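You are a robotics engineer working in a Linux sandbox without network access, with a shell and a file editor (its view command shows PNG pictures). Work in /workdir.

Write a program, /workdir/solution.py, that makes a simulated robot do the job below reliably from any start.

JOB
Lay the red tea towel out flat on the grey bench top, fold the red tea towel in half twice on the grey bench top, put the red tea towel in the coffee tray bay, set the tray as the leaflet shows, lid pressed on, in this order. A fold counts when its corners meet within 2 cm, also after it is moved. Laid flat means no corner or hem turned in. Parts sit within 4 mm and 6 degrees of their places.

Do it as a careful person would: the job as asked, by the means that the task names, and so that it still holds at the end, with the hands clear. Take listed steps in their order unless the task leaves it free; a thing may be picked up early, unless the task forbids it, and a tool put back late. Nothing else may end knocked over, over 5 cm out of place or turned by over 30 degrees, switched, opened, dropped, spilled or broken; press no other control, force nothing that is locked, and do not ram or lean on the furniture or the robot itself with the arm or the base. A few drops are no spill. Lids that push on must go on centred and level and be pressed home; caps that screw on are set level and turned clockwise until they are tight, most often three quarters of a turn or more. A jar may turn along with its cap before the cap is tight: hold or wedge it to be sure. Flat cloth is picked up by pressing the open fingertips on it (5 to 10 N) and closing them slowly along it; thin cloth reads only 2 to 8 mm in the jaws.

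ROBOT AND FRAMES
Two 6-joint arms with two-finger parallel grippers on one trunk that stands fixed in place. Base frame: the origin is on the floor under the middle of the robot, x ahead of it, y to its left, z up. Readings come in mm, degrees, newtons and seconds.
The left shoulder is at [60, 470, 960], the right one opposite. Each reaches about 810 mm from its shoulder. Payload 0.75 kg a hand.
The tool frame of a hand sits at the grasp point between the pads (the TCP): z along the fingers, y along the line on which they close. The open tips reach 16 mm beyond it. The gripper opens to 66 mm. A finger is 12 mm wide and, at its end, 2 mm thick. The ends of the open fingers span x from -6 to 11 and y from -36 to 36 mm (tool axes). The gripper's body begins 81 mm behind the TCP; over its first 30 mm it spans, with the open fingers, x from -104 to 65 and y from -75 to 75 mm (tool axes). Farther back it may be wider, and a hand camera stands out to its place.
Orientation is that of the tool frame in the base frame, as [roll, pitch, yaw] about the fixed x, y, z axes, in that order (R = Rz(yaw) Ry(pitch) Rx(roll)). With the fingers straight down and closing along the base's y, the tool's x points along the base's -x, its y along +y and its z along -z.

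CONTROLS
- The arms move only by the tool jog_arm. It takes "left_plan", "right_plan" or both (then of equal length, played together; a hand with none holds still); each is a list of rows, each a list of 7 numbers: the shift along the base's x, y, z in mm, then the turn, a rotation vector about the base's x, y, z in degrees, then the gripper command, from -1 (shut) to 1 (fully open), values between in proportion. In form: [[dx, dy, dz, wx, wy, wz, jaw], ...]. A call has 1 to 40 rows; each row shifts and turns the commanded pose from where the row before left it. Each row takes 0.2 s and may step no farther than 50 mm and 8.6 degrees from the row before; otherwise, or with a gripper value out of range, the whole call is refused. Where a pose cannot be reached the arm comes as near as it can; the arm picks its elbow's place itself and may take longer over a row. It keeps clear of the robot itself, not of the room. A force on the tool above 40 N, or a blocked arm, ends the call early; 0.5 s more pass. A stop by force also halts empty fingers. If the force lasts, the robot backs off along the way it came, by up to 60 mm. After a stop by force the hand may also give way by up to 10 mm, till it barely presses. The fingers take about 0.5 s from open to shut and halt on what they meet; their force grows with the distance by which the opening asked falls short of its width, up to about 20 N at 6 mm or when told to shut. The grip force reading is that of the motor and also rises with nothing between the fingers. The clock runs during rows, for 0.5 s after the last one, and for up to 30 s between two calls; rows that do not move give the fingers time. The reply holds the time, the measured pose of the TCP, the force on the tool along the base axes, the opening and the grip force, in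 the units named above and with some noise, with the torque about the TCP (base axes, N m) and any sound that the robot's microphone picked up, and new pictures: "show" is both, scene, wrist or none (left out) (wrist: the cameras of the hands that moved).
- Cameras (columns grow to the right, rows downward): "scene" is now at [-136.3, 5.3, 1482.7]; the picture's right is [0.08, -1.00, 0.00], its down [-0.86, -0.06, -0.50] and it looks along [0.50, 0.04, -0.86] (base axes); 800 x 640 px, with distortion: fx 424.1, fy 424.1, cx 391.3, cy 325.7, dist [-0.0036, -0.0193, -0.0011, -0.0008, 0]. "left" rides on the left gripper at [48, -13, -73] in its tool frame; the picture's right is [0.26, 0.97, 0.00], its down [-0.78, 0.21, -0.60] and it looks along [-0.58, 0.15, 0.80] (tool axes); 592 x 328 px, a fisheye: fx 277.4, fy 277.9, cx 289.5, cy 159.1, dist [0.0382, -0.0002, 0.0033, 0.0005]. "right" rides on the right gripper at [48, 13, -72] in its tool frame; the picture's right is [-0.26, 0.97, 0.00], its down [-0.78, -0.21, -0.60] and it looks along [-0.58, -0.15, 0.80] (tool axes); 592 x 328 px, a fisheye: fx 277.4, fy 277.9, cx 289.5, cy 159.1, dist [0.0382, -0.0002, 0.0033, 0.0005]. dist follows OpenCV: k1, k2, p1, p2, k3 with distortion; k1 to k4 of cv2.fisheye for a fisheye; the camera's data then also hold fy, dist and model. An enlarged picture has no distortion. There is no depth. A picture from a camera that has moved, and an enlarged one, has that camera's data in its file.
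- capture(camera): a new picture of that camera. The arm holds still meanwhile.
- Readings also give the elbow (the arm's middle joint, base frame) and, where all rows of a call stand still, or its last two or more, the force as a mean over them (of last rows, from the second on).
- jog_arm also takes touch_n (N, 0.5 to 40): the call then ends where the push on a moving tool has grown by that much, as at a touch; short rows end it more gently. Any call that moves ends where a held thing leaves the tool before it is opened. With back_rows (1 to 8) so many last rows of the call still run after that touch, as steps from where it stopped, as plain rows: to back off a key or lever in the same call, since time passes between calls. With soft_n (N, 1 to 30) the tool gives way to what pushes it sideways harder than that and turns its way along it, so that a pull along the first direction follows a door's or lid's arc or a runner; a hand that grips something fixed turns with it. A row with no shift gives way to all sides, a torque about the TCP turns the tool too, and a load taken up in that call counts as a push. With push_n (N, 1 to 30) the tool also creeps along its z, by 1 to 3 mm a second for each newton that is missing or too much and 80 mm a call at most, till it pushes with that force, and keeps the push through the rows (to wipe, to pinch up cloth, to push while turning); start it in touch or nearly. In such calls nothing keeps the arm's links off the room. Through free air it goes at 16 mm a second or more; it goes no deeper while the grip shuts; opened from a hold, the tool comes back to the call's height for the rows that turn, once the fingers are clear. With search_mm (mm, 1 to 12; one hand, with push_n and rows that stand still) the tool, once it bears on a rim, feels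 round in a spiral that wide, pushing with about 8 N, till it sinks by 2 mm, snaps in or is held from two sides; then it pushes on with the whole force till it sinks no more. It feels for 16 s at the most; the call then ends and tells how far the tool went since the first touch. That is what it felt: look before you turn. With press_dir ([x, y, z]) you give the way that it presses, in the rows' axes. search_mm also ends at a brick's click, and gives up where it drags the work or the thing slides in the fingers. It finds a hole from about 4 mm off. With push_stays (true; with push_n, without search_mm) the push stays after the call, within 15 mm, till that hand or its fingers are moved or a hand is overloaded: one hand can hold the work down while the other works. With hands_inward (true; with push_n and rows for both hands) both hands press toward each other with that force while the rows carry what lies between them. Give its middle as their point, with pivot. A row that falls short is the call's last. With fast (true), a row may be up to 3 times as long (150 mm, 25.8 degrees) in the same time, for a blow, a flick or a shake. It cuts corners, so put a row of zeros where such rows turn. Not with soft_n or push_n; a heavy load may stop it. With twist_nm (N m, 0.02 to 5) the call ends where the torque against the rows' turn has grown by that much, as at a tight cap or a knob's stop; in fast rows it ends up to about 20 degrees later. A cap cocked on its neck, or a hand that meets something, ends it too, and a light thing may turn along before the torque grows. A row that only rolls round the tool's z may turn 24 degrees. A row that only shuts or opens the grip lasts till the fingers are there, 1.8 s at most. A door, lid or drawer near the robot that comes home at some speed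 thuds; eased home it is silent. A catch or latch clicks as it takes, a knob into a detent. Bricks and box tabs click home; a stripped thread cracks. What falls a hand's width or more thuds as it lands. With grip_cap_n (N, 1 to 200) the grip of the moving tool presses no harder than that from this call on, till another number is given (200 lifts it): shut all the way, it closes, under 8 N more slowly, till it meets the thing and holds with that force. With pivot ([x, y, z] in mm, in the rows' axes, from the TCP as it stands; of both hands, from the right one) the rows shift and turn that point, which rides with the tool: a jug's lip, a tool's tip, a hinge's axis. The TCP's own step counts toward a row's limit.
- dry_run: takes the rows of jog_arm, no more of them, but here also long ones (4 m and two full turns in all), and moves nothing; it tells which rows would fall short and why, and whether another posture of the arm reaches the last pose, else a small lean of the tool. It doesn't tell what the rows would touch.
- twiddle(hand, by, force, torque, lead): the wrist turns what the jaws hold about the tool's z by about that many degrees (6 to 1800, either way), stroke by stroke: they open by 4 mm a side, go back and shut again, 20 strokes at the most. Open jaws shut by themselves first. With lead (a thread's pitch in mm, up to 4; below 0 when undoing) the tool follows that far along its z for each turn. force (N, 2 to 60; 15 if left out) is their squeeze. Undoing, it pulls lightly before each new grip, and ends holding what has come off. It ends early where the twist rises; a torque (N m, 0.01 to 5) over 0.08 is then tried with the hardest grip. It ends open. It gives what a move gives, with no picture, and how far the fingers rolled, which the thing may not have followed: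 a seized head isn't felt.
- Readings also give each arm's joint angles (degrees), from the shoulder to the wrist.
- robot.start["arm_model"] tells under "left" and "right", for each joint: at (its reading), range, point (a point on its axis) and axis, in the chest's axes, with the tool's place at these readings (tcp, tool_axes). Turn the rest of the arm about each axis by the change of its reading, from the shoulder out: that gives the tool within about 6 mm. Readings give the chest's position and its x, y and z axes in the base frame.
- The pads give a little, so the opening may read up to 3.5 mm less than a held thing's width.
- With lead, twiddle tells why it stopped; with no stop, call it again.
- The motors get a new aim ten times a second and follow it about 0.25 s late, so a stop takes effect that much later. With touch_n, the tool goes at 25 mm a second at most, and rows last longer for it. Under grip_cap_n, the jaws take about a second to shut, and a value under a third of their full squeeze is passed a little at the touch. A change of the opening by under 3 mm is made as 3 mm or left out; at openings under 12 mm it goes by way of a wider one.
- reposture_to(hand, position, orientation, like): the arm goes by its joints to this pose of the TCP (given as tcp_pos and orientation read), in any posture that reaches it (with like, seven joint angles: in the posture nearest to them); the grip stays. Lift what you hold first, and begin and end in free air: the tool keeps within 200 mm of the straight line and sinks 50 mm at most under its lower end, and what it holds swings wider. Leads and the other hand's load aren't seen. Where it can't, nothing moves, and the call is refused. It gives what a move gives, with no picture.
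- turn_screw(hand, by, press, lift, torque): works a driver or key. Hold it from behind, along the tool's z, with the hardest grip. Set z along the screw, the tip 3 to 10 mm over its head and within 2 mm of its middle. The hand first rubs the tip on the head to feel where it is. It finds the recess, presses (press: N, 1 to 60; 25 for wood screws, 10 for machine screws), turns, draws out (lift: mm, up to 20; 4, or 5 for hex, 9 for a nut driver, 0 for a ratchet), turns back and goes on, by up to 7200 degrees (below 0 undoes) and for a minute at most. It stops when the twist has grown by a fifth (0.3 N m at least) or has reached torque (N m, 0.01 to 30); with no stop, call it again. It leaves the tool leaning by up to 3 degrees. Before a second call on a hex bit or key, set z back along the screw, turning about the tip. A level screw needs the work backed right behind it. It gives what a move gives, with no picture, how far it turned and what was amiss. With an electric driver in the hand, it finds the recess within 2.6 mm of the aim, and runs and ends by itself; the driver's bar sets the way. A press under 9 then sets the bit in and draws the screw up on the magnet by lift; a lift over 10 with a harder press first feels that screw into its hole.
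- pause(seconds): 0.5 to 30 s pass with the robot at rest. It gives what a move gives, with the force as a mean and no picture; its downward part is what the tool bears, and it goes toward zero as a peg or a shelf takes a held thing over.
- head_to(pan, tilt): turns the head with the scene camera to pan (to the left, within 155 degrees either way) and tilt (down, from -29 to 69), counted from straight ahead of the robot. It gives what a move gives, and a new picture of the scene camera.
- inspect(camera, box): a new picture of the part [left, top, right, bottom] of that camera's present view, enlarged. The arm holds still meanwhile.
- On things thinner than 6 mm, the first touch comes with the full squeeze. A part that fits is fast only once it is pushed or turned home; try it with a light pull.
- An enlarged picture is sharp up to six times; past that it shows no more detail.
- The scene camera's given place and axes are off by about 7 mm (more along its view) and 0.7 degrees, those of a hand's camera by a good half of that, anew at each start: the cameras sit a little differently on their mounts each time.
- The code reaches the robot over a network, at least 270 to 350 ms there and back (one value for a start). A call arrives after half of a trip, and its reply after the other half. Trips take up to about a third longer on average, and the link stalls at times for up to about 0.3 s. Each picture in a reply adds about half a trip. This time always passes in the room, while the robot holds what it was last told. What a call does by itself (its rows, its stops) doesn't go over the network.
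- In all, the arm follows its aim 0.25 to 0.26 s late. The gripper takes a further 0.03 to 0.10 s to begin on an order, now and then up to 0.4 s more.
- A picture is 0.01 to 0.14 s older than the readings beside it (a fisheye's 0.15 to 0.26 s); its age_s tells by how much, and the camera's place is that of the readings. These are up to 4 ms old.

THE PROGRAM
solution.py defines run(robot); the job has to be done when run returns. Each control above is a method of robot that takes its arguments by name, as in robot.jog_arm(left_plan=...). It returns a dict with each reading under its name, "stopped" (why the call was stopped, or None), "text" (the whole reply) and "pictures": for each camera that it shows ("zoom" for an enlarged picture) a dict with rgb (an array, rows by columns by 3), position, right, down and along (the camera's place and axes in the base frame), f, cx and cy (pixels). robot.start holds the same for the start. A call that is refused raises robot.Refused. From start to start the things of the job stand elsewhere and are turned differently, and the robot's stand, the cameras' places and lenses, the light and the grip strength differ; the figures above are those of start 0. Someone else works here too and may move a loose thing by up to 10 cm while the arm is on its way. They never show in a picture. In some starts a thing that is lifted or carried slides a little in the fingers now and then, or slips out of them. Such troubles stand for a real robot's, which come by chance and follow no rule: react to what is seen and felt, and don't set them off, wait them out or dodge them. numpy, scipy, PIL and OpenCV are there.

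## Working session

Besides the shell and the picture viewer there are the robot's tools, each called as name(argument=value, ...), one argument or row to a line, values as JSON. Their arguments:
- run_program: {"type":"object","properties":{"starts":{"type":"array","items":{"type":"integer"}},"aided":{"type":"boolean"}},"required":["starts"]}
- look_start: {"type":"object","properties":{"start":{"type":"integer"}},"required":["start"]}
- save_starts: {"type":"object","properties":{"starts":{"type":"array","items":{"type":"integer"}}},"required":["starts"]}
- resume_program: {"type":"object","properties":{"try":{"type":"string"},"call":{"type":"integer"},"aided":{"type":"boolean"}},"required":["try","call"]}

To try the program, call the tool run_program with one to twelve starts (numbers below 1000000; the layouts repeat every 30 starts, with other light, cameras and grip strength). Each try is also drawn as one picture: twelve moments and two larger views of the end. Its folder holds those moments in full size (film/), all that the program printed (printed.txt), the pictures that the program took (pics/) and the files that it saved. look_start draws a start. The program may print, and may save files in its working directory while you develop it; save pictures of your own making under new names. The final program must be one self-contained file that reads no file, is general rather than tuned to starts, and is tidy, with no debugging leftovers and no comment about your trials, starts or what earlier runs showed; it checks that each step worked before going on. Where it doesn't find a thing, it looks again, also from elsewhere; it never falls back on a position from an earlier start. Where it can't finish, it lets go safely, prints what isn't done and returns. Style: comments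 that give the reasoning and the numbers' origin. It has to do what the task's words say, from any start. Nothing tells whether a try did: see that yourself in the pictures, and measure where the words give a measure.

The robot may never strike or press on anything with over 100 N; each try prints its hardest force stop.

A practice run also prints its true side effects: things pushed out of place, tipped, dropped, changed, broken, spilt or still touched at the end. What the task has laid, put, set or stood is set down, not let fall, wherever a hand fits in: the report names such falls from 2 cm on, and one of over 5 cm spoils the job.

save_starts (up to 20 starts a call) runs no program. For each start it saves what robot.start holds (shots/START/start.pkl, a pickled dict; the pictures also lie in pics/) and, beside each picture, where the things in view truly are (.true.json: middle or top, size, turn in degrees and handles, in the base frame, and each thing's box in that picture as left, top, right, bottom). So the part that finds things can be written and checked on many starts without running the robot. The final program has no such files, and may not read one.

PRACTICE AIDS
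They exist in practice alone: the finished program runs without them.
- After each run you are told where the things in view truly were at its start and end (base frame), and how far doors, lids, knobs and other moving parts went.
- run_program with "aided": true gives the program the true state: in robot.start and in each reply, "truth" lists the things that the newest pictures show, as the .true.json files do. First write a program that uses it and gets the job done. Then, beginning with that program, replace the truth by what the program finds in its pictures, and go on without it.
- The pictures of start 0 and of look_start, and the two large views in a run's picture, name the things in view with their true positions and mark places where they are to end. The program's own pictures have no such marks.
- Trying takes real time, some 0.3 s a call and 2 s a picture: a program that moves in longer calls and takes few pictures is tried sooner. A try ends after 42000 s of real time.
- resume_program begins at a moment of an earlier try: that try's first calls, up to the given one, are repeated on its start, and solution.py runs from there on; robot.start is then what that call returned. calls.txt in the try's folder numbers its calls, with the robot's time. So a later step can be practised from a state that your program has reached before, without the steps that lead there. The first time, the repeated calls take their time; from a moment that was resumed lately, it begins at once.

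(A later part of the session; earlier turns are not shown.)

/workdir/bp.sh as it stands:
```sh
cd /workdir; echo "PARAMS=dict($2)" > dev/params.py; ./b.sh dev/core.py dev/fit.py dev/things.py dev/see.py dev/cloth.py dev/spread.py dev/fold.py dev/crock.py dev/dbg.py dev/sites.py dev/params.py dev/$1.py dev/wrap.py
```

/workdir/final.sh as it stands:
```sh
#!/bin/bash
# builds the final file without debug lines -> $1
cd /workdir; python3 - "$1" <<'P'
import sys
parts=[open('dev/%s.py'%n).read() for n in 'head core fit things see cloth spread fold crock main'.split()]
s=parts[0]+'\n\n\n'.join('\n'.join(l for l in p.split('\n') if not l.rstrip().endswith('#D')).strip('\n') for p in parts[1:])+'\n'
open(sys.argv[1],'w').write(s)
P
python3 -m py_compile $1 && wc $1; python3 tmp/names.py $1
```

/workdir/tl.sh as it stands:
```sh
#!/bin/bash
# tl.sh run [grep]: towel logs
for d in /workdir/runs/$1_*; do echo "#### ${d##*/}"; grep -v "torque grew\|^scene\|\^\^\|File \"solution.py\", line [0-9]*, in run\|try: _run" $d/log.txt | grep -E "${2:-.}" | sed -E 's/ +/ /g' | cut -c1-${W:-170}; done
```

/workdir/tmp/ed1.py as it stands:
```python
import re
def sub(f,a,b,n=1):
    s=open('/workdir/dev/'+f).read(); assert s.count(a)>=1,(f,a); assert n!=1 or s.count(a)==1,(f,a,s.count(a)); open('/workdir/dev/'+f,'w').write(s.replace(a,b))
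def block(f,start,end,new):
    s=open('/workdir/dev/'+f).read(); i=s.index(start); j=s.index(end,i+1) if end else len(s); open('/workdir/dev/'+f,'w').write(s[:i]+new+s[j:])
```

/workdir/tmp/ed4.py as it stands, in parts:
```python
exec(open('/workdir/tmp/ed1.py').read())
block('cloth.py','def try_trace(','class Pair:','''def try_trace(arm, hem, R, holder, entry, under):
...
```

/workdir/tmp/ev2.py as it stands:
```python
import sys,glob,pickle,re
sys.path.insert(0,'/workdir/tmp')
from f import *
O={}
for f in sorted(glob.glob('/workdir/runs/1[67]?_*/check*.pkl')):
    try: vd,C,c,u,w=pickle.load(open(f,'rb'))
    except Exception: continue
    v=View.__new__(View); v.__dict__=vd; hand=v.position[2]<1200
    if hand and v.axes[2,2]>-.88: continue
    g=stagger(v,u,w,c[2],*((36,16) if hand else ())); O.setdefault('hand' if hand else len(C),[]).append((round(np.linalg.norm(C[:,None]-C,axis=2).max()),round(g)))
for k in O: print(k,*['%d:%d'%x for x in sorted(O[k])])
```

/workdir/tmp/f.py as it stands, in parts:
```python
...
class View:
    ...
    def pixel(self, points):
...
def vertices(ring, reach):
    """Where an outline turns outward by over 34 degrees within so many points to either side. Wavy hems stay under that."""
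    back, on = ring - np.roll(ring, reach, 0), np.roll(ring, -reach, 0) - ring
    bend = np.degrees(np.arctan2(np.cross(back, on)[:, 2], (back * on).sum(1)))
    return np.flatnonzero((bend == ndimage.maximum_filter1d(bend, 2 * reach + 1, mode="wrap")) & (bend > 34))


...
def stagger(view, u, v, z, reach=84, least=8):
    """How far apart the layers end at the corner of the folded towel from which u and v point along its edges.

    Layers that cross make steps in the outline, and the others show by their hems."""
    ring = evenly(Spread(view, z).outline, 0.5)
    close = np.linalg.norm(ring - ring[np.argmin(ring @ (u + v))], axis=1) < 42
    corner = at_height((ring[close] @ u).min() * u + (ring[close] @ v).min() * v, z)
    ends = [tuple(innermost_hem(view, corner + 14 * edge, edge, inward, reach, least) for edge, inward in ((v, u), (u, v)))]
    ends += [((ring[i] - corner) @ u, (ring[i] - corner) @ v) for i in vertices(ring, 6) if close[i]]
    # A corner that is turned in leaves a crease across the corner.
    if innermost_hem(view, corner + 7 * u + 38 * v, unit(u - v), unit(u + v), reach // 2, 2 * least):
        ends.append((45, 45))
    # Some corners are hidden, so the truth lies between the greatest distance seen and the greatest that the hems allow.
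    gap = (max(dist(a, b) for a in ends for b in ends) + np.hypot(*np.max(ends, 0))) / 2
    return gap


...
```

```bash
cd /workdir; python3 - <<'E'
exec(open('/workdir/tmp/ed1.py').read())
sub('see.py','''    ends += [((ring[i] - corner) @ u, (ring[i] - corner) @ v) for i in vertices(ring, 6) if close[i]]
''','''    in_frame = (abs(view.pixel(ring) / view.rgb.shape[1::-1] - 0.5) < 0.48).all(1)
    ends += [((ring[i] - corner) @ u, (ring[i] - corner) @ v) for i in vertices(ring, 6) if close[i] and in_frame[i]]
''')
E
./final.sh tmp/f.py; python3 tmp/ev2.py; ./bp.sh main "T=1400"
```

```text
  2174  14533 106631 tmp/f.py
unused globals {'run', 'ring'}
unused methods []
unused attrs set()
long lines 15 158
2 2:4 2:5 3:1 3:2 3:3 3:3 3:3 3:4 3:4 4:2 4:3 4:4 4:8 4:27 5:1 5:2 5:3 5:3 5:4 5:5 5:7 6:2 6:3 6:4 6:5 6:8 6:9 7:1 7:1 7:2 7:2 7:2 7:4 7:7 7:9 8:4 8:4 8:5 8:11 9:2 9:2 9:3 9:3 9:7 10:13 11:3 11:7 11:10 12:5 12:6 12:9 12:13 12:19 13:10 13:12 13:12 13:14 13:15 14:12 14:14 14:15 14:15 14:15 15:2 15:11 15:15 16:3 16:9 16:16 17:2 17:12 18:4 18:18 18:19 20:3 20:13 29:16 42:45 43:42 44:38 49:48 53:52 66:62 67:80 68:61 68:65 74:72 79:81 80:78 93:53
4 10:13 12:5 12:11 14:5 14:15 14:15 17:15 17:16 17:16 18:7 18:13 18:19 18:19 19:7 21:18 21:30 22:19 22:21 23:18 23:23 23:23 23:27 24:25 25:5 27:28 27:32 28:27 28:29 29:30 30:30 31:32 35:31 35:35 36:32 39:33 66:14 68:14 71:62 87:5 237:41
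hand 18:18 18:19 23:20 23:21 27:28 27:29 36:31 36:34 66:14 66:14
built
```

run_program(
  starts=[41,42,43,44,45,46,47,48,49,50,51,52],
  aided=true,
)

```text
start 41: the program ran to its end; ended at 1100 s after 527 calls; force stops 0; side effects: none; picture: runs/170_start41/film.png
truly, at the start (base frame, mm): red tea towel middle [463.0, 347.0, 761.0], its own corners [[455.0, 422.0, 741.0], [562.0, 357.0, 761.0], [490.0, 294.0, 781.0], [375.0, 415.0, 741.0]], 26% lying open; grey bench top top [625.0, 110.0, 740.0], turned -90.0 degrees; coffee tray bay top [445.0, 83.0, 745.0], turned -90.0 degrees; espresso cup middle [315.0, -248.0, 777.0], turned -90.0 degrees; espresso cup middle [399.0, -248.0, 777.0], turned -90.0 degrees; espresso cup middle [315.0, -332.0, 777.0], turned -90.0 degrees; espresso cup middle [399.0, -332.0, 777.0], turned -90.0 degrees; sugar pot middle [483.0, -248.0, 779.0], turned -90.0 degrees; milk flask middle [592.0, -292.0, 786.0], turned -24.0 degrees; sugar pot lid middle [475.0, -372.0, 761.0], turned -86.0 degrees; coffee tray middle [445.0, 0.0, 755.0], turned -90.0 degrees; crockery board middle [435.0, -290.0, 744.0], turned -90.0 degrees; leaflet middle [755.0, -80.0, 873.0], turned -90.0 degrees
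truly, at the end (base frame, mm): red tea towel middle [436.0, 92.0, 749.0], its own corners [[525.0, 18.0, 747.0], [518.0, 17.0, 752.0], [527.0, 18.0, 748.0], [529.0, 22.0, 748.0]], 27% lying open; grey bench top top [625.0, 110.0, 740.0], turned -90.0 degrees; coffee tray bay top [445.0, 93.0, 745.0], turned -90.0 degrees; espresso cup middle [316.0, -247.0, 777.0], turned -92.0 degrees; espresso cup middle [401.0, -249.0, 777.0], turned -97.0 degrees; espresso cup middle [315.0, -332.0, 777.0], turned -90.0 degrees; espresso cup middle [399.0, -332.0, 777.0], turned -90.0 degrees; sugar pot middle [524.0, -46.0, 777.0], turned -74.0 degrees; milk flask middle [590.0, -289.0, 786.0], turned -36.0 degrees; sugar pot lid middle [475.0, -372.0, 761.0], turned -86.0 degrees
Stopped: the lid is not in its place. Not done: set the tray.

start 42: the program ran to its end; ended at 1401 s after 692 calls; force stops 1, the hardest at 40 N; side effects: none; picture: runs/170_start42/film.png
truly, at the start (base frame, mm): red tea towel middle [480.0, 386.0, 760.0], its own corners [[462.0, 492.0, 741.0], [593.0, 403.0, 756.0], [449.0, 352.0, 790.0], [386.0, 464.0, 742.0]], 29% lying open; grey bench top top [625.0, 110.0, 740.0], turned -90.0 degrees; coffee tray bay top [445.0, 83.0, 745.0], turned -90.0 degrees; espresso cup middle [321.0, -252.0, 777.0], turned -89.0 degrees; espresso cup middle [393.0, -281.0, 777.0], turned -176.0 degrees; espresso cup middle [322.0, -336.0, 777.0], turned -89.0 degrees; espresso cup middle [425.0, -363.0, 777.0], turned -113.0 degrees; sugar pot middle [489.0, -250.0, 779.0], turned -89.0 degrees; milk flask middle [571.0, -249.0, 786.0], turned -89.0 degrees; sugar pot lid middle [524.0, -348.0, 762.0], turned 120.0 degrees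; coffee tray middle [445.0, 0.0, 755.0], turned -90.0 degrees; crockery board middle [441.0, -293.0, 744.0], turned -89.0 degrees; leaflet middle [755.0, -80.0, 873.0], turned -90.0 degrees
truly, at the end (base frame, mm): red tea towel middle [439.0, 107.0, 750.0], its own corners [[534.0, 37.0, 749.0], [541.0, 45.0, 749.0], [526.0, 41.0, 752.0], [534.0, 34.0, 747.0]], 27% lying open; grey bench top top [625.0, 110.0, 740.0], turned -90.0 degrees; coffee tray bay top [449.0, 97.0, 745.0], turned -91.0 degrees; espresso cup middle [444.0, -120.0, 775.0], turned -86.0 degrees; espresso cup middle [446.0, -42.0, 775.0], turned -155.0 degrees; espresso cup middle [322.0, -336.0, 777.0], turned -89.0 degrees; espresso cup middle [369.0, -41.0, 775.0], turned -81.0 degrees; sugar pot middle [521.0, -45.0, 777.0], turned -69.0 degrees; milk flask middle [520.0, -121.0, 784.0], turned -74.0 degrees; sugar pot lid middle [521.0, -45.0, 816.0], turned 148.0 degrees; crockery board middle [441.0, -292.0, 744.0], turned -89.0 degrees; coffee tray middle [447.0, 13.0, 755.0], turned -91.0 degrees
Starting the towel again: the towel left the fingers

start 43: the program ran to its end; ended at 1400 s after 697 calls; force stops 0; side effects: ct towel is still touched; picture: runs/170_start43/film.png
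truly, at the start (base frame, mm): red tea towel middle [395.0, 299.0, 761.0], its own corners [[399.0, 365.0, 741.0], [497.0, 290.0, 760.0], [428.0, 177.0, 741.0], [333.0, 362.0, 742.0]], 28% lying open; grey bench top top [575.0, 60.0, 740.0], turned -90.0 degrees; coffee tray bay top [395.0, 33.0, 745.0], turned -90.0 degrees; espresso cup middle [268.0, -304.0, 777.0], turned -90.0 degrees; espresso cup middle [352.0, -304.0, 777.0], turned -90.0 degrees; espresso cup middle [267.0, -388.0, 777.0], turned -90.0 degrees; espresso cup middle [540.0, -391.0, 777.0], turned 71.0 degrees; sugar pot middle [436.0, -305.0, 779.0], turned -90.0 degrees; milk flask middle [550.0, -304.0, 786.0], turned 107.0 degrees; sugar pot lid middle [370.0, -379.0, 762.0], turned -8.0 degrees; coffee tray middle [395.0, -50.0, 755.0], turned -90.0 degrees; crockery board middle [387.0, -347.0, 744.0], turned -90.0 degrees; leaflet middle [705.0, -130.0, 873.0], turned -90.0 degrees
truly, at the end (base frame, mm): red tea towel middle [484.0, 48.0, 750.0], its own corners [[477.0, 200.0, 743.0], [572.0, -125.0, 758.0], [345.0, -109.0, 754.0], [364.0, 197.0, 758.0]], 64% lying open; grey bench top top [575.0, 60.0, 740.0], turned -90.0 degrees; coffee tray bay top [396.0, 562.0, 745.0], turned -90.0 degrees; espresso cup middle [268.0, -304.0, 777.0], turned -90.0 degrees; espresso cup middle [352.0, -304.0, 777.0], turned -90.0 degrees; espresso cup middle [267.0, -388.0, 777.0], turned -90.0 degrees; espresso cup middle [540.0, -391.0, 777.0], turned 71.0 degrees; sugar pot middle [436.0, -305.0, 779.0], turned -90.0 degrees; milk flask middle [550.0, -304.0, 786.0], turned 107.0 degrees; crockery board middle [387.0, -347.0, 744.0], turned -90.0 degrees; leaflet middle [705.0, -130.0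, 873.0], turned -90.0 degrees; coffee tray middle [395.0, 478.0, 755.0], turned -90.0 degrees
Starting the towel again: the first fold is askew (18 mm)
Starting the towel again: the cloth could not be pinched

start 44: the program ran to its end; ended at 1205 s after 617 calls; force stops 0; side effects: none; picture: runs/170_start44/film.png
truly, at the start (base frame, mm): red tea towel middle [361.0, 406.0, 761.0], its own corners [[343.0, 476.0, 741.0], [465.0, 393.0, 754.0], [383.0, 259.0, 741.0], [231.0, 459.0, 741.0]], 32% lying open; grey bench top top [575.0, 110.0, 740.0], turned -90.0 degrees; coffee tray bay top [395.0, 83.0, 745.0], turned -90.0 degrees; espresso cup middle [284.0, -244.0, 777.0], turned -93.0 degrees; espresso cup middle [368.0, -248.0, 777.0], turned -93.0 degrees; espresso cup middle [280.0, -328.0, 777.0], turned -93.0 degrees; espresso cup middle [527.0, -349.0, 777.0], turned 119.0 degrees; sugar pot middle [452.0, -252.0, 779.0], turned -93.0 degrees; milk flask middle [526.0, -269.0, 786.0], turned 11.0 degrees; sugar pot lid middle [398.0, -335.0, 762.0], turned 111.0 degrees; coffee tray middle [395.0, 0.0, 755.0], turned -90.0 degrees; crockery board middle [402.0, -292.0, 744.0], turned -93.0 degrees; leaflet middle [705.0, -80.0, 873.0], turned -90.0 degrees
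truly, at the end (base frame, mm): red tea towel middle [382.0, 110.0, 750.0], its own corners [[477.0, 42.0, 749.0], [474.0, 40.0, 749.0], [474.0, 38.0, 747.0], [471.0, 41.0, 751.0]], 25% lying open; grey bench top top [575.0, 110.0, 740.0], turned -90.0 degrees; coffee tray bay top [388.0, 104.0, 745.0], turned -90.0 degrees; espresso cup middle [389.0, -113.0, 775.0], turned -112.0 degrees; espresso cup middle [388.0, -34.0, 775.0], turned -76.0 degrees; espresso cup middle [312.0, -112.0, 775.0], turned -88.0 degrees; espresso cup middle [311.0, -34.0, 775.0], turned 164.0 degrees; sugar pot middle [464.0, -35.0, 777.0], turned -73.0 degrees; milk flask middle [466.0, -113.0, 784.0], turned 30.0 degrees; sugar pot lid middle [464.0, -35.0, 816.0], turned 138.0 degrees

start 45: the program ran to its end; ended at 1402 s after 705 calls; force stops 0; side effects: none; picture: runs/170_start45/film.png
truly, at the start (base frame, mm): red tea towel middle [351.0, 300.0, 763.0], its own corners [[370.0, 366.0, 744.0], [452.0, 273.0, 756.0], [357.0, 255.0, 799.0], [272.0, 388.0, 741.0]], 28% lying open; grey bench top top [625.0, 10.0, 740.0], turned -90.0 degrees; coffee tray bay top [445.0, -17.0, 745.0], turned -90.0 degrees; espresso cup middle [321.0, -344.0, 777.0], turned -92.0 degrees; espresso cup middle [414.0, -377.0, 777.0], turned -96.0 degrees; espresso cup middle [595.0, -468.0, 777.0], turned 25.0 degrees; espresso cup middle [367.0, -477.0, 774.0], turned 23.0 degrees; sugar pot middle [516.0, -355.0, 779.0], turned 158.0 degrees; milk flask middle [603.0, -350.0, 786.0], turned 72.0 degrees; sugar pot lid middle [457.0, -475.0, 760.0], turned -9.0 degrees; coffee tray middle [445.0, -100.0, 755.0], turned -90.0 degrees
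truly, at the end (base frame, mm): red tea towel middle [434.0, 7.0, 749.0], its own corners [[526.0, -54.0, 750.0], [538.0, -58.0, 748.0], [536.0, -58.0, 747.0], [525.0, -53.0, 752.0]], 27% lying open; grey bench top top [625.0, 10.0, 740.0], turned -90.0 degrees; coffee tray bay top [438.0, 5.0, 745.0], turned -87.0 degrees; espresso cup middle [449.0, -212.0, 775.0], turned -104.0 degrees; espresso cup middle [446.0, -134.0, 775.0], turned -67.0 degrees; espresso cup middle [372.0, -214.0, 775.0], turned 63.0 degrees; espresso cup middle [368.0, -137.0, 775.0], turned 72.0 degrees; sugar pot middle [521.0, -131.0, 777.0], turned -178.0 degrees; milk flask middle [526.0, -208.0, 784.0], turned 90.0 degrees; sugar pot lid middle [521.0, -131.0, 816.0], turned 27.0 degrees

start 46: the program ran to its end; ended at 1404 s after 666 calls; force stops 0; side effects: ct towel is still touched; picture: runs/170_start46/film.png
truly, at the start (base frame, mm): red tea towel middle [444.0, 357.0, 760.0], its own corners [[440.0, 426.0, 741.0], [535.0, 336.0, 753.0], [437.0, 191.0, 741.0], [344.0, 435.0, 741.0]], 30% lying open; grey bench top top [675.0, 110.0, 740.0], turned -90.0 degrees; coffee tray bay top [495.0, 83.0, 745.0], turned -90.0 degrees; espresso cup middle [363.0, -254.0, 777.0], turned -89.0 degrees; espresso cup middle [447.0, -253.0, 777.0], turned -89.0 degrees; espresso cup middle [364.0, -338.0, 777.0], turned -89.0 degrees; espresso cup middle [490.0, -333.0, 777.0], turned 130.0 degrees; sugar pot middle [531.0, -251.0, 779.0], turned -89.0 degrees; milk flask middle [662.0, -178.0, 778.0], turned 175.0 degrees; sugar pot lid middle [593.0, -338.0, 762.0], turned 79.0 degrees; coffee tray middle [495.0, 0.0, 755.0], turned -90.0 degrees
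truly, at the end (base frame, mm): red tea towel middle [378.0, 0.0, 1209.0], its own corners [[369.0, -106.0, 1189.0], [370.0, -77.0, 1198.0], [410.0, -36.0, 1215.0], [449.0, 41.0, 1190.0]], 16% lying open; grey bench top top [675.0, 110.0, 740.0], turned -90.0 degrees; coffee tray bay top [494.0, 619.0, 745.0], turned -92.0 degrees; espresso cup middle [363.0, -254.0, 777.0], turned -89.0 degrees; espresso cup middle [447.0, -253.0, 777.0], turned -89.0 degrees; espresso cup middle [364.0, -338.0, 777.0], turned -89.0 degrees; espresso cup middle [490.0, -333.0, 777.0], turned 130.0 degrees; sugar pot middle [531.0, -251.0, 779.0], turned -89.0 degrees; milk flask middle [662.0, -178.0, 778.0], turned 175.0 degrees; sugar pot lid middle [593.0, -338.0, 762.0], turned 79.0 degrees
truly, parts that move: brown carton back bottom flap turns from 90 (shut) to 0 (open) degrees: 0 at the start, 0 to 0 on the way, 0 at the end; brown carton front bottom flap turns from 90 (shut) to 0 (open) degrees: 0 at the start, 0 to 0 on the way, 0 at the end; brown carton left bottom flap turns from 90 (shut) to 0 (open) degrees: 0 at the start, 0 to 0 on the way, 0 at the end; brown carton right bottom flap turns from 90 (shut) to 0 (open) degrees: -0 at the start, -0 to -0 on the way, -0 at the end
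Starting the towel again: a corner could not be scooped up
Starting the towel again: a corner could not be scooped up
Starting the towel again: the near hem does not lie free
Starting the towel again: a corner could not be scooped up

start 47: the program ran to its end; ended at 1401 s after 729 calls; force stops 0; side effects: ct towel is still touched; picture: runs/170_start47/film.png
truly, at the start (base frame, mm): red tea towel middle [438.0, 380.0, 763.0], its own corners [[461.0, 438.0, 743.0], [525.0, 335.0, 761.0], [442.0, 342.0, 772.0], [387.0, 479.0, 741.0]], 23% lying open; grey bench top top [625.0, 60.0, 740.0], turned -90.0 degrees; coffee tray bay top [445.0, 33.0, 745.0], turned -90.0 degrees; espresso cup middle [315.0, -298.0, 777.0], turned -90.0 degrees; espresso cup middle [399.0, -298.0, 777.0], turned -90.0 degrees; espresso cup middle [311.0, -426.0, 775.0], turned -83.0 degrees; espresso cup middle [399.0, -382.0, 777.0], turned -90.0 degrees; sugar pot middle [483.0, -298.0, 779.0], turned -90.0 degrees; milk flask middle [619.0, -324.0, 782.0], turned -11.0 degrees; sugar pot lid middle [589.0, -404.0, 762.0], turned -79.0 degrees; coffee tray middle [445.0, -50.0, 755.0], turned -90.0 degrees
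truly, at the end (base frame, mm): red tea towel middle [484.0, 1.0, 745.0], its own corners [[333.0, 185.0, 741.0], [389.0, -186.0, 790.0], [636.0, -187.0, 741.0], [557.0, 197.0, 751.0]], 85% lying open; grey bench top top [625.0, 60.0, 740.0], turned -90.0 degrees; coffee tray bay top [451.0, 575.0, 745.0], turned -89.0 degrees; espresso cup middle [315.0, -298.0, 777.0], turned -90.0 degrees; espresso cup middle [399.0, -298.0, 777.0], turned -90.0 degrees; espresso cup middle [311.0, -426.0, 775.0], turned -83.0 degrees; espresso cup middle [399.0, -382.0, 777.0], turned -90.0 degrees; sugar pot middle [483.0, -298.0, 779.0], turned -90.0 degrees; milk flask middle [619.0, -324.0, 782.0], turned -11.0 degrees; sugar pot lid middle [589.0, -404.0, 762.0], turned -79.0 degrees; crockery board middle [435.0, -340.0, 744.0], turned -90.0 degrees; leaflet middle [755.0, -130.0, 873.0], turned -90.0 degrees
Starting the towel again: no tip of the triangle lies free
Starting the towel again: the first fold is askew (75 mm)

start 48: the program ran to its end; ended at 1354 s after 789 calls; force stops 0; side effects: ct towel on the floor; picture: runs/170_start48/film.png
truly, at the start (base frame, mm): red tea towel middle [395.0, 253.0, 760.0], its own corners [[438.0, 349.0, 759.0], [505.0, 202.0, 766.0], [366.0, 200.0, 802.0], [330.0, 336.0, 741.0]], 30% lying open; grey bench top top [625.0, 10.0, 740.0], turned -90.0 degrees; coffee tray bay top [445.0, -17.0, 745.0], turned -90.0 degrees; espresso cup middle [305.0, -371.0, 777.0], turned -178.0 degrees; espresso cup middle [399.0, -343.0, 777.0], turned -91.0 degrees; espresso cup middle [590.0, -422.0, 777.0], turned 148.0 degrees; espresso cup middle [397.0, -427.0, 777.0], turned -91.0 degrees; sugar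 pot middle [496.0, -336.0, 779.0], turned -180.0 degrees; milk flask middle [565.0, -347.0, 786.0], turned -91.0 degrees; sugar pot lid middle [481.0, -429.0, 762.0], turned -91.0 degrees; coffee tray middle [445.0, -100.0, 755.0], turned -90.0 degrees
truly, at the end (base frame, mm): red tea towel middle [404.0, 677.0, 14.0], its own corners [[608.0, 639.0, 1.0], [398.0, 622.0, 18.0], [278.0, 653.0, 13.0], [427.0, 705.0, 1.0]], 26% lying open; grey bench top top [625.0, 10.0, 740.0], turned -90.0 degrees; coffee tray bay top [439.0, 622.0, 745.0], turned -85.0 degrees; espresso cup middle [305.0, -371.0, 777.0], turned -178.0 degrees; espresso cup middle [399.0, -343.0, 777.0], turned -91.0 degrees; espresso cup middle [590.0, -422.0, 777.0], turned 148.0 degrees; espresso cup middle [397.0, -427.0, 777.0], turned -91.0 degrees; sugar pot middle [496.0, -336.0, 779.0], turned -180.0 degrees; milk flask middle [565.0, -347.0, 786.0], turned -91.0 degrees; sugar pot lid middle [481.0, -429.0, 762.0], turned -91.0 degrees; coffee tray middle [446.0, 539.0, 755.0], turned -85.0 degrees; crockery board middle [434.0, -386.0, 744.0], turned -91.0 degrees
Starting the towel again: the towel left the fingers
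Starting the towel again: the towel left the fingers
Starting the towel again: the towel is not in sight
Starting the towel again: the towel is not in sight
Starting the towel again: the towel is not in sight
Starting the towel again: the towel is not in sight
Starting the towel again: the towel is not in sight
Starting the towel again: the towel is not in sight
Starting the towel again: the towel is not in sight
Starting the towel again: the towel is not in sight
Starting the towel again: the towel is not in sight
Starting the towel again: the towel is not in sight
Starting the towel again: the towel is not in sight
Starting the towel again: the towel is not in sight
Starting the towel again: the towel is not in sight
Starting the towel again: the towel is not in sight
Starting the towel again: the towel is not in sight
Starting the towel again: the towel is not in sight
Starting the towel again: the towel is not in sight
Starting the towel again: the towel is not in sight
Starting the towel again: the towel is not in sight
Starting the towel again: the towel is not in sight
Starting the towel again: the towel is not in sight
Starting the towel again: the towel is not in sight
Starting the towel again: the towel is not in sight
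Starting the towel again: the towel is not in sight
Starting the towel again: the towel is not in sight
Starting the towel again: the towel is not in sight
Starting the towel again: the towel is not in sight
Starting the towel again: the towel is not in sight
Starting the towel again: the towel is not in sight
Starting the towel again: the towel is not in sight
Starting the towel again: the towel is not in sight
Starting the towel again: the towel is not in sight
Starting the towel again: the towel is not in sight
Starting the towel again: the towel is not in sight
Starting the towel again: the towel is not in sight
Starting the towel again: the towel is not in sight
Starting the towel again: the towel is not in sight
Starting the towel again: the towel is not in sight
Stopped: the towel would not come out right. Not done: lay the towel flat, fold it twice and put it in the bay; put the tray back; set the tray.

start 49: the program ran to its end; ended at 1401 s after 715 calls; force stops 0; side effects: none; picture: runs/170_start49/film.png
truly, at the start (base frame, mm): red tea towel middle [464.0, 206.0, 764.0], its own corners [[469.0, 278.0, 741.0], [572.0, 200.0, 756.0], [502.0, 86.0, 741.0], [401.0, 262.0, 742.0]], 28% lying open; grey bench top top [675.0, -40.0, 740.0], turned -90.0 degrees; coffee tray bay top [495.0, -67.0, 745.0], turned -90.0 degrees; espresso cup middle [365.0, -398.0, 777.0], turned -90.0 degrees; espresso cup middle [449.0, -398.0, 777.0], turned -90.0 degrees; espresso cup middle [365.0, -482.0, 777.0], turned -90.0 degrees; espresso cup middle [449.0, -482.0, 777.0], turned -90.0 degrees; sugar pot middle [548.0, -405.0, 779.0], turned 46.0 degrees; milk flask middle [642.0, -423.0, 786.0], turned 55.0 degrees; sugar pot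 lid middle [640.0, -507.0, 762.0], turned -71.0 degrees; coffee tray middle [495.0, -150.0, 755.0], turned -90.0 degrees; crockery board middle [485.0, -440.0, 744.0], turned -90.0 degrees; leaflet middle [805.0, -230.0, 873.0], turned -90.0 degrees
truly, at the end (base frame, mm): red tea towel middle [482.0, -19.0, 741.0], its own corners [[554.0, -219.0, 748.0], [576.0, 173.0, 743.0], [352.0, 186.0, 745.0], [329.0, -208.0, 741.0]], 89% lying open; grey bench top top [675.0, -40.0, 740.0], turned -90.0 degrees; coffee tray bay top [492.0, 462.0, 745.0], turned -91.0 degrees; espresso cup middle [365.0, -398.0, 777.0], turned -90.0 degrees; espresso cup middle [449.0, -398.0, 777.0], turned -90.0 degrees; espresso cup middle [365.0, -482.0, 777.0], turned -90.0 degrees; espresso cup middle [449.0, -482.0, 777.0], turned -90.0 degrees; sugar pot middle [548.0, -405.0, 779.0], turned 46.0 degrees; milk flask middle [642.0, -423.0, 786.0], turned 55.0 degrees; sugar pot lid middle [640.0, -507.0, 762.0], turned -71.0 degrees; crockery board middle [485.0, -440.0, 744.0], turned -90.0 degrees
truly, parts that move: brown carton back bottom flap turns from 90 (shut) to 0 (open) degrees: 0 at the start, 0 to 0 on the way, 0 at the end; brown carton front bottom flap turns from 90 (shut) to 0 (open) degrees: 0 at the start, 0 to 0 on the way, 0 at the end; brown carton left bottom flap turns from 90 (shut) to 0 (open) degrees: 0 at the start, 0 to 0 on the way, 0 at the end; brown carton right bottom flap turns from 90 (shut) to 0 (open) degrees: -0 at the start, -0 to -0 on the way, -0 at the end
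Starting the towel again: it lies out of reach
Starting the towel again: the towel does not lie flat

start 50: the program ran to its end; ended at 1402 s after 676 calls; force stops 0; side effects: ct towel is still touched; picture: runs/170_start50/film.png
truly, at the start (base frame, mm): red tea towel middle [497.0, 391.0, 761.0], its own corners [[488.0, 453.0, 741.0], [603.0, 355.0, 771.0], [508.0, 350.0, 763.0], [431.0, 467.0, 741.0]], 28% lying open; grey bench top top [675.0, 60.0, 740.0], turned -90.0 degrees; coffee tray bay top [495.0, 33.0, 745.0], turned -90.0 degrees; espresso cup middle [375.0, -308.0, 777.0], turned -87.0 degrees; espresso cup middle [459.0, -304.0, 777.0], turned -87.0 degrees; espresso cup middle [379.0, -392.0, 777.0], turned -87.0 degrees; espresso cup middle [626.0, -428.0, 774.0], turned 18.0 degrees; sugar pot middle [543.0, -300.0, 779.0], turned -87.0 degrees; milk flask middle [624.0, -296.0, 786.0], turned -87.0 degrees; sugar pot lid middle [538.0, -426.0, 760.0], turned 88.0 degrees; coffee tray middle [495.0, -50.0, 755.0], turned -90.0 degrees; crockery board middle [497.0, -344.0, 744.0], turned -87.0 degrees
truly, at the end (base frame, mm): red tea towel middle [485.0, 561.0, 752.0], its own corners [[569.0, 479.0, 747.0], [561.0, 475.0, 753.0], [571.0, 481.0, 749.0], [559.0, 481.0, 749.0]], 25% lying open; grey bench top top [675.0, 60.0, 740.0], turned -90.0 degrees; coffee tray bay top [491.0, 570.0, 745.0], turned -93.0 degrees; espresso cup middle [375.0, -308.0, 777.0], turned -87.0 degrees; espresso cup middle [459.0, -304.0, 777.0], turned -87.0 degrees; espresso cup middle [379.0, -392.0, 777.0], turned -87.0 degrees; espresso cup middle [626.0, -428.0, 774.0], turned 18.0 degrees; sugar pot middle [543.0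, -300.0, 779.0], turned -87.0 degrees; milk flask middle [624.0, -296.0, 786.0], turned -87.0 degrees; sugar pot lid middle [538.0, -426.0, 760.0], turned 88.0 degrees; coffee tray middle [486.0, 486.0, 755.0], turned -93.0 degrees
truly, parts that move: brown carton left bottom flap turns from 90 (shut) to 0 (open) degrees: 0 at the start, 0 to 0 on the way, 0 at the end; brown carton front bottom flap turns from 90 (shut) to 0 (open) degrees: 0 at the start, 0 to 0 on the way, 0 at the end; brown carton back bottom flap turns from 90 (shut) to 0 (open) degrees: 0 at the start, 0 to 0 on the way, 0 at the end; brown carton right bottom flap turns from 90 (shut) to 0 (open) degrees: -0 at the start, -0 to -0 on the way, -0 at the end
Starting the towel again: the second fold is askew (25 mm)

start 51: the program ran to its end; ended at 1402 s after 680 calls; force stops 0; side effects: none; picture: runs/170_start51/film.png
truly, at the start (base frame, mm): red tea towel middle [423.0, 412.0, 760.0], its own corners [[483.0, 474.0, 746.0], [518.0, 366.0, 763.0], [398.0, 283.0, 741.0], [390.0, 517.0, 742.0]], 27% lying open; grey bench top top [575.0, 110.0, 740.0], turned -90.0 degrees; coffee tray bay top [395.0, 83.0, 745.0], turned -90.0 degrees; espresso cup middle [265.0, -248.0, 777.0], turned -90.0 degrees; espresso cup middle [349.0, -248.0, 777.0], turned -90.0 degrees; espresso cup middle [265.0, -332.0, 777.0], turned -90.0 degrees; espresso cup middle [406.0, -343.0, 777.0], turned 67.0 degrees; sugar pot middle [433.0, -248.0, 779.0], turned -90.0 degrees; milk flask middle [573.0, -272.0, 782.0], turned 178.0 degrees; sugar pot lid middle [492.0, -343.0, 762.0], turned -119.0 degrees; coffee tray middle [395.0, 0.0, 755.0], turned -90.0 degrees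; crockery board middle [385.0, -290.0, 744.0], turned -90.0 degrees; leaflet middle [709.0, -98.0, 873.0], turned -91.0 degrees
truly, at the end (base frame, mm): red tea towel middle [375.0, 85.0, 750.0], its own corners [[467.0, 17.0, 747.0], [459.0, 7.0, 752.0], [470.0, 11.0, 752.0], [466.0, 18.0, 749.0]], 26% lying open; grey bench top top [575.0, 110.0, 740.0], turned -90.0 degrees; coffee tray bay top [392.0, 85.0, 745.0], turned -89.0 degrees; espresso cup middle [396.0, -132.0, 775.0], turned -93.0 degrees; espresso cup middle [394.0, -55.0, 775.0], turned -69.0 degrees; espresso cup middle [265.0, -332.0, 777.0], turned -90.0 degrees; espresso cup middle [406.0, -343.0, 777.0], turned 66.0 degrees; sugar pot middle [471.0, -52.0, 777.0], turned -72.0 degrees; milk flask middle [474.0, -129.0, 784.0], turned -164.0 degrees; sugar pot lid middle [471.0, -52.0, 816.0], turned -90.0 degrees; crockery board middle [385.0, -290.0, 744.0], turned -90.0 degrees; coffee tray middle [394.0, 2.0, 755.0], turned -89.0 degrees; leaflet middle [709.0, -98.0, 873.0], turned -91.0 degrees
Starting the towel again: the towel left the fingers

start 52: the program ran to its end; ended at 1401 s after 689 calls; force stops 0; side effects: none; picture: runs/170_start52/film.png
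truly, at the start (base frame, mm): red tea towel middle [472.0, 441.0, 764.0], its own corners [[480.0, 488.0, 741.0], [540.0, 373.0, 750.0], [431.0, 395.0, 817.0], [456.0, 562.0, 741.0]], 26% lying open; grey bench top top [625.0, 110.0, 740.0], turned -90.0 degrees; coffee tray bay top [445.0, 83.0, 745.0], turned -90.0 degrees; espresso cup middle [332.0, -251.0, 777.0], turned -86.0 degrees; espresso cup middle [416.0, -246.0, 777.0], turned -86.0 degrees; espresso cup middle [345.0, -379.0, 775.0], turned -104.0 degrees; espresso cup middle [421.0, -330.0, 777.0], turned -86.0 degrees; sugar pot middle [500.0, -240.0, 779.0], turned -86.0 degrees; milk flask middle [607.0, -265.0, 786.0], turned 61.0 degrees; sugar pot lid middle [590.0, -363.0, 760.0], turned 55.0 degrees; coffee tray middle [445.0, 0.0, 755.0], turned -90.0 degrees; crockery board middle [454.0, -285.0, 744.0], turned -86.0 degrees; leaflet middle [755.0, -80.0, 873.0], turned -90.0 degrees
truly, at the end (base frame, mm): red tea towel middle [492.0, 68.0, 742.0], its own corners [[628.0, -127.0, 741.0], [615.0, 258.0, 741.0], [362.0, 263.0, 741.0], [357.0, -125.0, 741.0]], 88% lying open; grey bench top top [625.0, 110.0, 740.0], turned -90.0 degrees; coffee tray bay top [448.0, 633.0, 745.0], turned -90.0 degrees; espresso cup middle [332.0, -251.0, 777.0], turned -86.0 degrees; espresso cup middle [416.0, -246.0, 777.0], turned -86.0 degrees; espresso cup middle [345.0, -379.0, 775.0], turned -104.0 degrees; espresso cup middle [421.0, -330.0, 777.0], turned -86.0 degrees; sugar pot middle [500.0, -240.0, 779.0], turned -86.0 degrees; milk flask middle [607.0, -265.0, 786.0], turned 61.0 degrees; sugar pot lid middle [590.0, -363.0, 760.0], turned 55.0 degrees; crockery board middle [454.0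, -285.0, 744.0], turned -86.0 degrees; leaflet middle [755.0, -80.0, 873.0], turned -90.0 degrees
Starting the towel again: the towel left the fingers
Starting the towel again: the corners do not meet (20 mm)
```

```bash
cd /workdir; W=125 ./tl.sh 170 "UNDONE|FOLD|CHECK|STOWED|ALL DONE|CUT|Error|LOST"
```

```text
#### 170_start41
226 FOLD1 t=432 485,260,1 477,-119,1 477,-126,4 478,261,2 top 14 open 0.51 GAP 7.0 8.0
228 CHECK 4 true 7 (1 7 z1) 2,0 5,0
228 CHECK 2 true 8 (7 0 z3) 2,1 2,1
289 FOLD2 t=565 UV (0 0 1) (-11 2 6) (0 1 3) (2 6 2) top 26 MAX 14
290 CHECK 12 true 14 (13 6 z5) 11,1 2,6
331 CHECK 8 true 12 (10 7 z5) 1,1 6,2 1,6
337 CHECK 8 true 12 (10 7 z5) 7,1 1,5
337 STOWED 692.3
#### 170_start42
66 UNDONE t=149 the towel left the fingers 
284 FOLD1 t=566 493,244,3 455,-147,11 458,-142,5 499,240,3 top 15 open 0.51 GAP 7.0 8.0
286 CHECK 8 true 7 (3 6 z0) 2,2 4,0 0,7
286 CHECK 2 true 8 (5 3 z6) 1,1 0,1
345 FOLD2 t=699 UV (-10 -9 3) (0 0 1) (-14 -6 8) (-11 -14 1) top 31 MAX 17
346 CHECK 19 true 17 (14 14 z7) 12,1 0,14 11,1
388 CHECK 18 true 16 (14 12 z5) 0,13 11,0 1,14
394 CHECK 18 true 16 (14 12 z5) 16,8 0,12 9,0
394 STOWED 829.7
CUT
#### 170_start43
429 FOLD1 t=850 468,212,14 473,-169,3 466,-187,1 484,203,7 top 20 open 0.51 GAP 19.0 20.0
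431 CHECK 17 true 20 (8 16 z7) 2,2 10,2 0,14
431 CHECK 18 true 19 (18 6 z2) 14,0 1,12
431 UNDONE t=849 the first fold is askew (18 mm) 
570 UNDONE t=1121 the cloth could not be pinched 
CUT
#### 170_start44
227 FOLD1 t=421 479,-130,3 485,259,3 488,258,1 482,-123,3 top 11 open 0.50 GAP 4.0 8.0
229 CHECK 3 true 4 (1 3 z2) 2,2 3,2
229 CHECK 9 true 8 (7 3 z0) 1,2 2,2 9,0
288 FOLD2 t=548 UV (4 5 3) (-0 2 3) (0 0 1) (-5 11 6) top 31 MAX 13
289 CHECK 11 true 13 (9 11 z5) 8,10 5,3 0,6
330 CHECK 10 true 7 (6 5 z4) 0,7 5,2 0,9
336 CHECK 8 true 7 (6 5 z4) 7,4 0,6 3,0
336 STOWED 671.5
ALL DONE 1197.3
#### 170_start45
319 FOLD1 t=612 485,-203,3 491,187,3 491,186,1 485,-207,1 top 8 open 0.51 GAP 2.0 4.0
321 CHECK 4 true 2 (1 0 z2) 0,1 2,4
321 CHECK 2 true 4 (4 0 z2) 2,1 1,2
380 FOLD2 t=741 UV (-5 0 4) (2 1 3) (0 0 1) (-6 4 6) top 16 MAX 9
381 CHECK 7 true 9 (8 4 z5) 7,5 1,4
423 CHECK 15 true 13 (11 6 z5) 9,14 4,1
429 CHECK 16 true 13 (11 6 z5) 13,11 1,3
429 STOWED 864.3
CUT
#### 170_start46
249 UNDONE t=526 a corner could not be scooped up 
394 UNDONE t=826 a corner could not be scooped up 
484 UNDONE t=1021 the near hem does not lie free 
639 UNDONE t=1349 a corner could not be scooped up 
CUT
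#### 170_start47
83 UNDONE t=164 no tip of the triangle lies free 
481 FOLD1 t=902 479,224,2 490,-165,1 421,-169,5 406,224,7 top 10 open 0.51 GAP 69.0 73.0
483 CHECK 75 true 73 (2 73 z5) 1,78 1,5
483 CHECK 71 true 69 (2 69 z4) 2,72 4,3
483 UNDONE t=901 the first fold is askew (75 mm) 
CUT
#### 170_start48
65 UNDONE t=148 the towel left the fingers 
94 UNDONE t=210 the towel left the fingers 
111 UNDONE t=239 the towel is not in sight 
129 UNDONE t=268 the towel is not in sight 
147 UNDONE t=298 the towel is not in sight 
165 UNDONE t=327 the towel is not in sight 
183 UNDONE t=357 the towel is not in sight 
201 UNDONE t=386 the towel is not in sight 
219 UNDONE t=416 the towel is not in sight 
237 UNDONE t=445 the towel is not in sight 
255 UNDONE t=475 the towel is not in sight 
273 UNDONE t=505 the towel is not in sight 
291 UNDONE t=534 the towel is not in sight 
309 UNDONE t=564 the towel is not in sight 
327 UNDONE t=594 the towel is not in sight 
345 UNDONE t=623 the towel is not in sight 
363 UNDONE t=653 the towel is not in sight 
381 UNDONE t=682 the towel is not in sight 
399 UNDONE t=712 the towel is not in sight 
417 UNDONE t=741 the towel is not in sight 
435 UNDONE t=770 the towel is not in sight 
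453 UNDONE t=800 the towel is not in sight 
471 UNDONE t=829 the towel is not in sight 
489 UNDONE t=859 the towel is not in sight 
507 UNDONE t=888 the towel is not in sight 
525 UNDONE t=918 the towel is not in sight 
543 UNDONE t=948 the towel is not in sight 
561 UNDONE t=977 the towel is not in sight 
579 UNDONE t=1007 the towel is not in sight 
597 UNDONE t=1036 the towel is not in sight 
615 UNDONE t=1066 the towel is not in sight 
633 UNDONE t=1095 the towel is not in sight 
651 UNDONE t=1125 the towel is not in sight 
669 UNDONE t=1154 the towel is not in sight 
687 UNDONE t=1184 the towel is not in sight 
705 UNDONE t=1214 the towel is not in sight 
723 UNDONE t=1243 the towel is not in sight 
741 UNDONE t=1273 the towel is not in sight 
759 UNDONE t=1302 the towel is not in sight 
777 UNDONE t=1331 the towel is not in sight 
#### 170_start49
273 FOLD1 t=488 490,178,6 505,-211,3 506,-209,1 495,175,2 top 10 open 0.51 GAP 3.0 7.0
275 CHECK 6 true 7 (3 5 z4) 0,2 0,2 5,0
275 CHECK 2 true 3 (2 1 z2) 2,1 2,1
334 FOLD2 t=618 UV (1 2 7) (8 9 6) (-4 3 8) (0 0 1) top 30 MAX 13
335 CHECK 12 true 13 (12 9 z7) 0,4 7,2 0,10
350 UNDONE t=667 it lies out of reach 
711 UNDONE t=1392 the towel does not lie flat 
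CUT
#### 170_start50
309 FOLD1 t=619 482,229,1 454,-157,2 457,-157,4 479,231,2 top 10 open 0.52 GAP 4.0 4.0
311 CHECK 11 true 4 (2 3 z1) 1,9 4,4 7,2
311 CHECK 4 true 4 (0 3 z2) 2,1 5,2
370 FOLD2 t=753 UV (0 0 1) (-21 -11 5) (-18 -14 3) (1 2 3) top 19 MAX 26
371 CHECK 25 true 26 (22 16 z4) 16,0 20,0 2,15
371 UNDONE t=753 the second fold is askew (25 mm) 
583 FOLD1 t=1168 511,246,1 481,-140,1 475,-145,3 511,232,3 top 13 open 0.51 GAP 8.0 14.0
585 CHECK 14 true 14 (14 1 z2) 10,2 1,2 14,0
585 CHECK 7 true 8 (6 6 z2) 0,0 0,4 5,0
644 FOLD2 t=1302 UV (0 0 1) (-13 -3 6) (-1 -0 3) (-13 -0 3) top 32 MAX 14
645 CHECK 12 true 14 (13 3 z5) 9,1 11,1 2,5
CUT
#### 170_start51
63 UNDONE t=138 the towel left the fingers 
347 FOLD1 t=693 479,254,1 476,-137,1 476,-137,3 480,252,4 top 8 open 0.53 GAP 2.0 4.0
349 CHECK 4 true 4 (2 1 z3) 3,4 3,2
349 CHECK 5 true 2 (0 0 z2) 0,1 3,3
408 FOLD2 t=822 UV (0 0 1) (-8 -9 4) (5 -3 4) (-2 -1 2) top 35 MAX 15
409 CHECK 16 true 15 (13 9 z3) 12,4 0,11
451 CHECK 13 true 12 (12 9 z5) 11,2 0,8
457 CHECK 14 true 12 (12 9 z5) 11,3 0,9
457 STOWED 945.8
CUT
#### 170_start52
65 UNDONE t=140 the towel left the fingers 
365 FOLD1 t=711 498,273,2 475,-118,9 484,-111,8 495,273,3 top 17 open 0.52 GAP 3.0 11.0
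367 CHECK 2 true 3 (0 3 z1) 3,0 3,0
367 CHECK 13 true 11 (7 9 z1) 8,3 2,9 10,0
428 FOLD2 t=843 UV (0 0 1) (-8 5 6) (-8 2 4) (2 4 2) top 19 MAX 11
429 CHECK 11 true 11 (10 5 z5) 10,3 6,4 2,8
471 CHECK 15 true 18 (16 9 z4) 12,12 5,3
477 CHECK 20 true 18 (16 9 z4) 19,9 3,0
477 UNDONE t=973 the corners do not meet (20 mm) 
CUT
```

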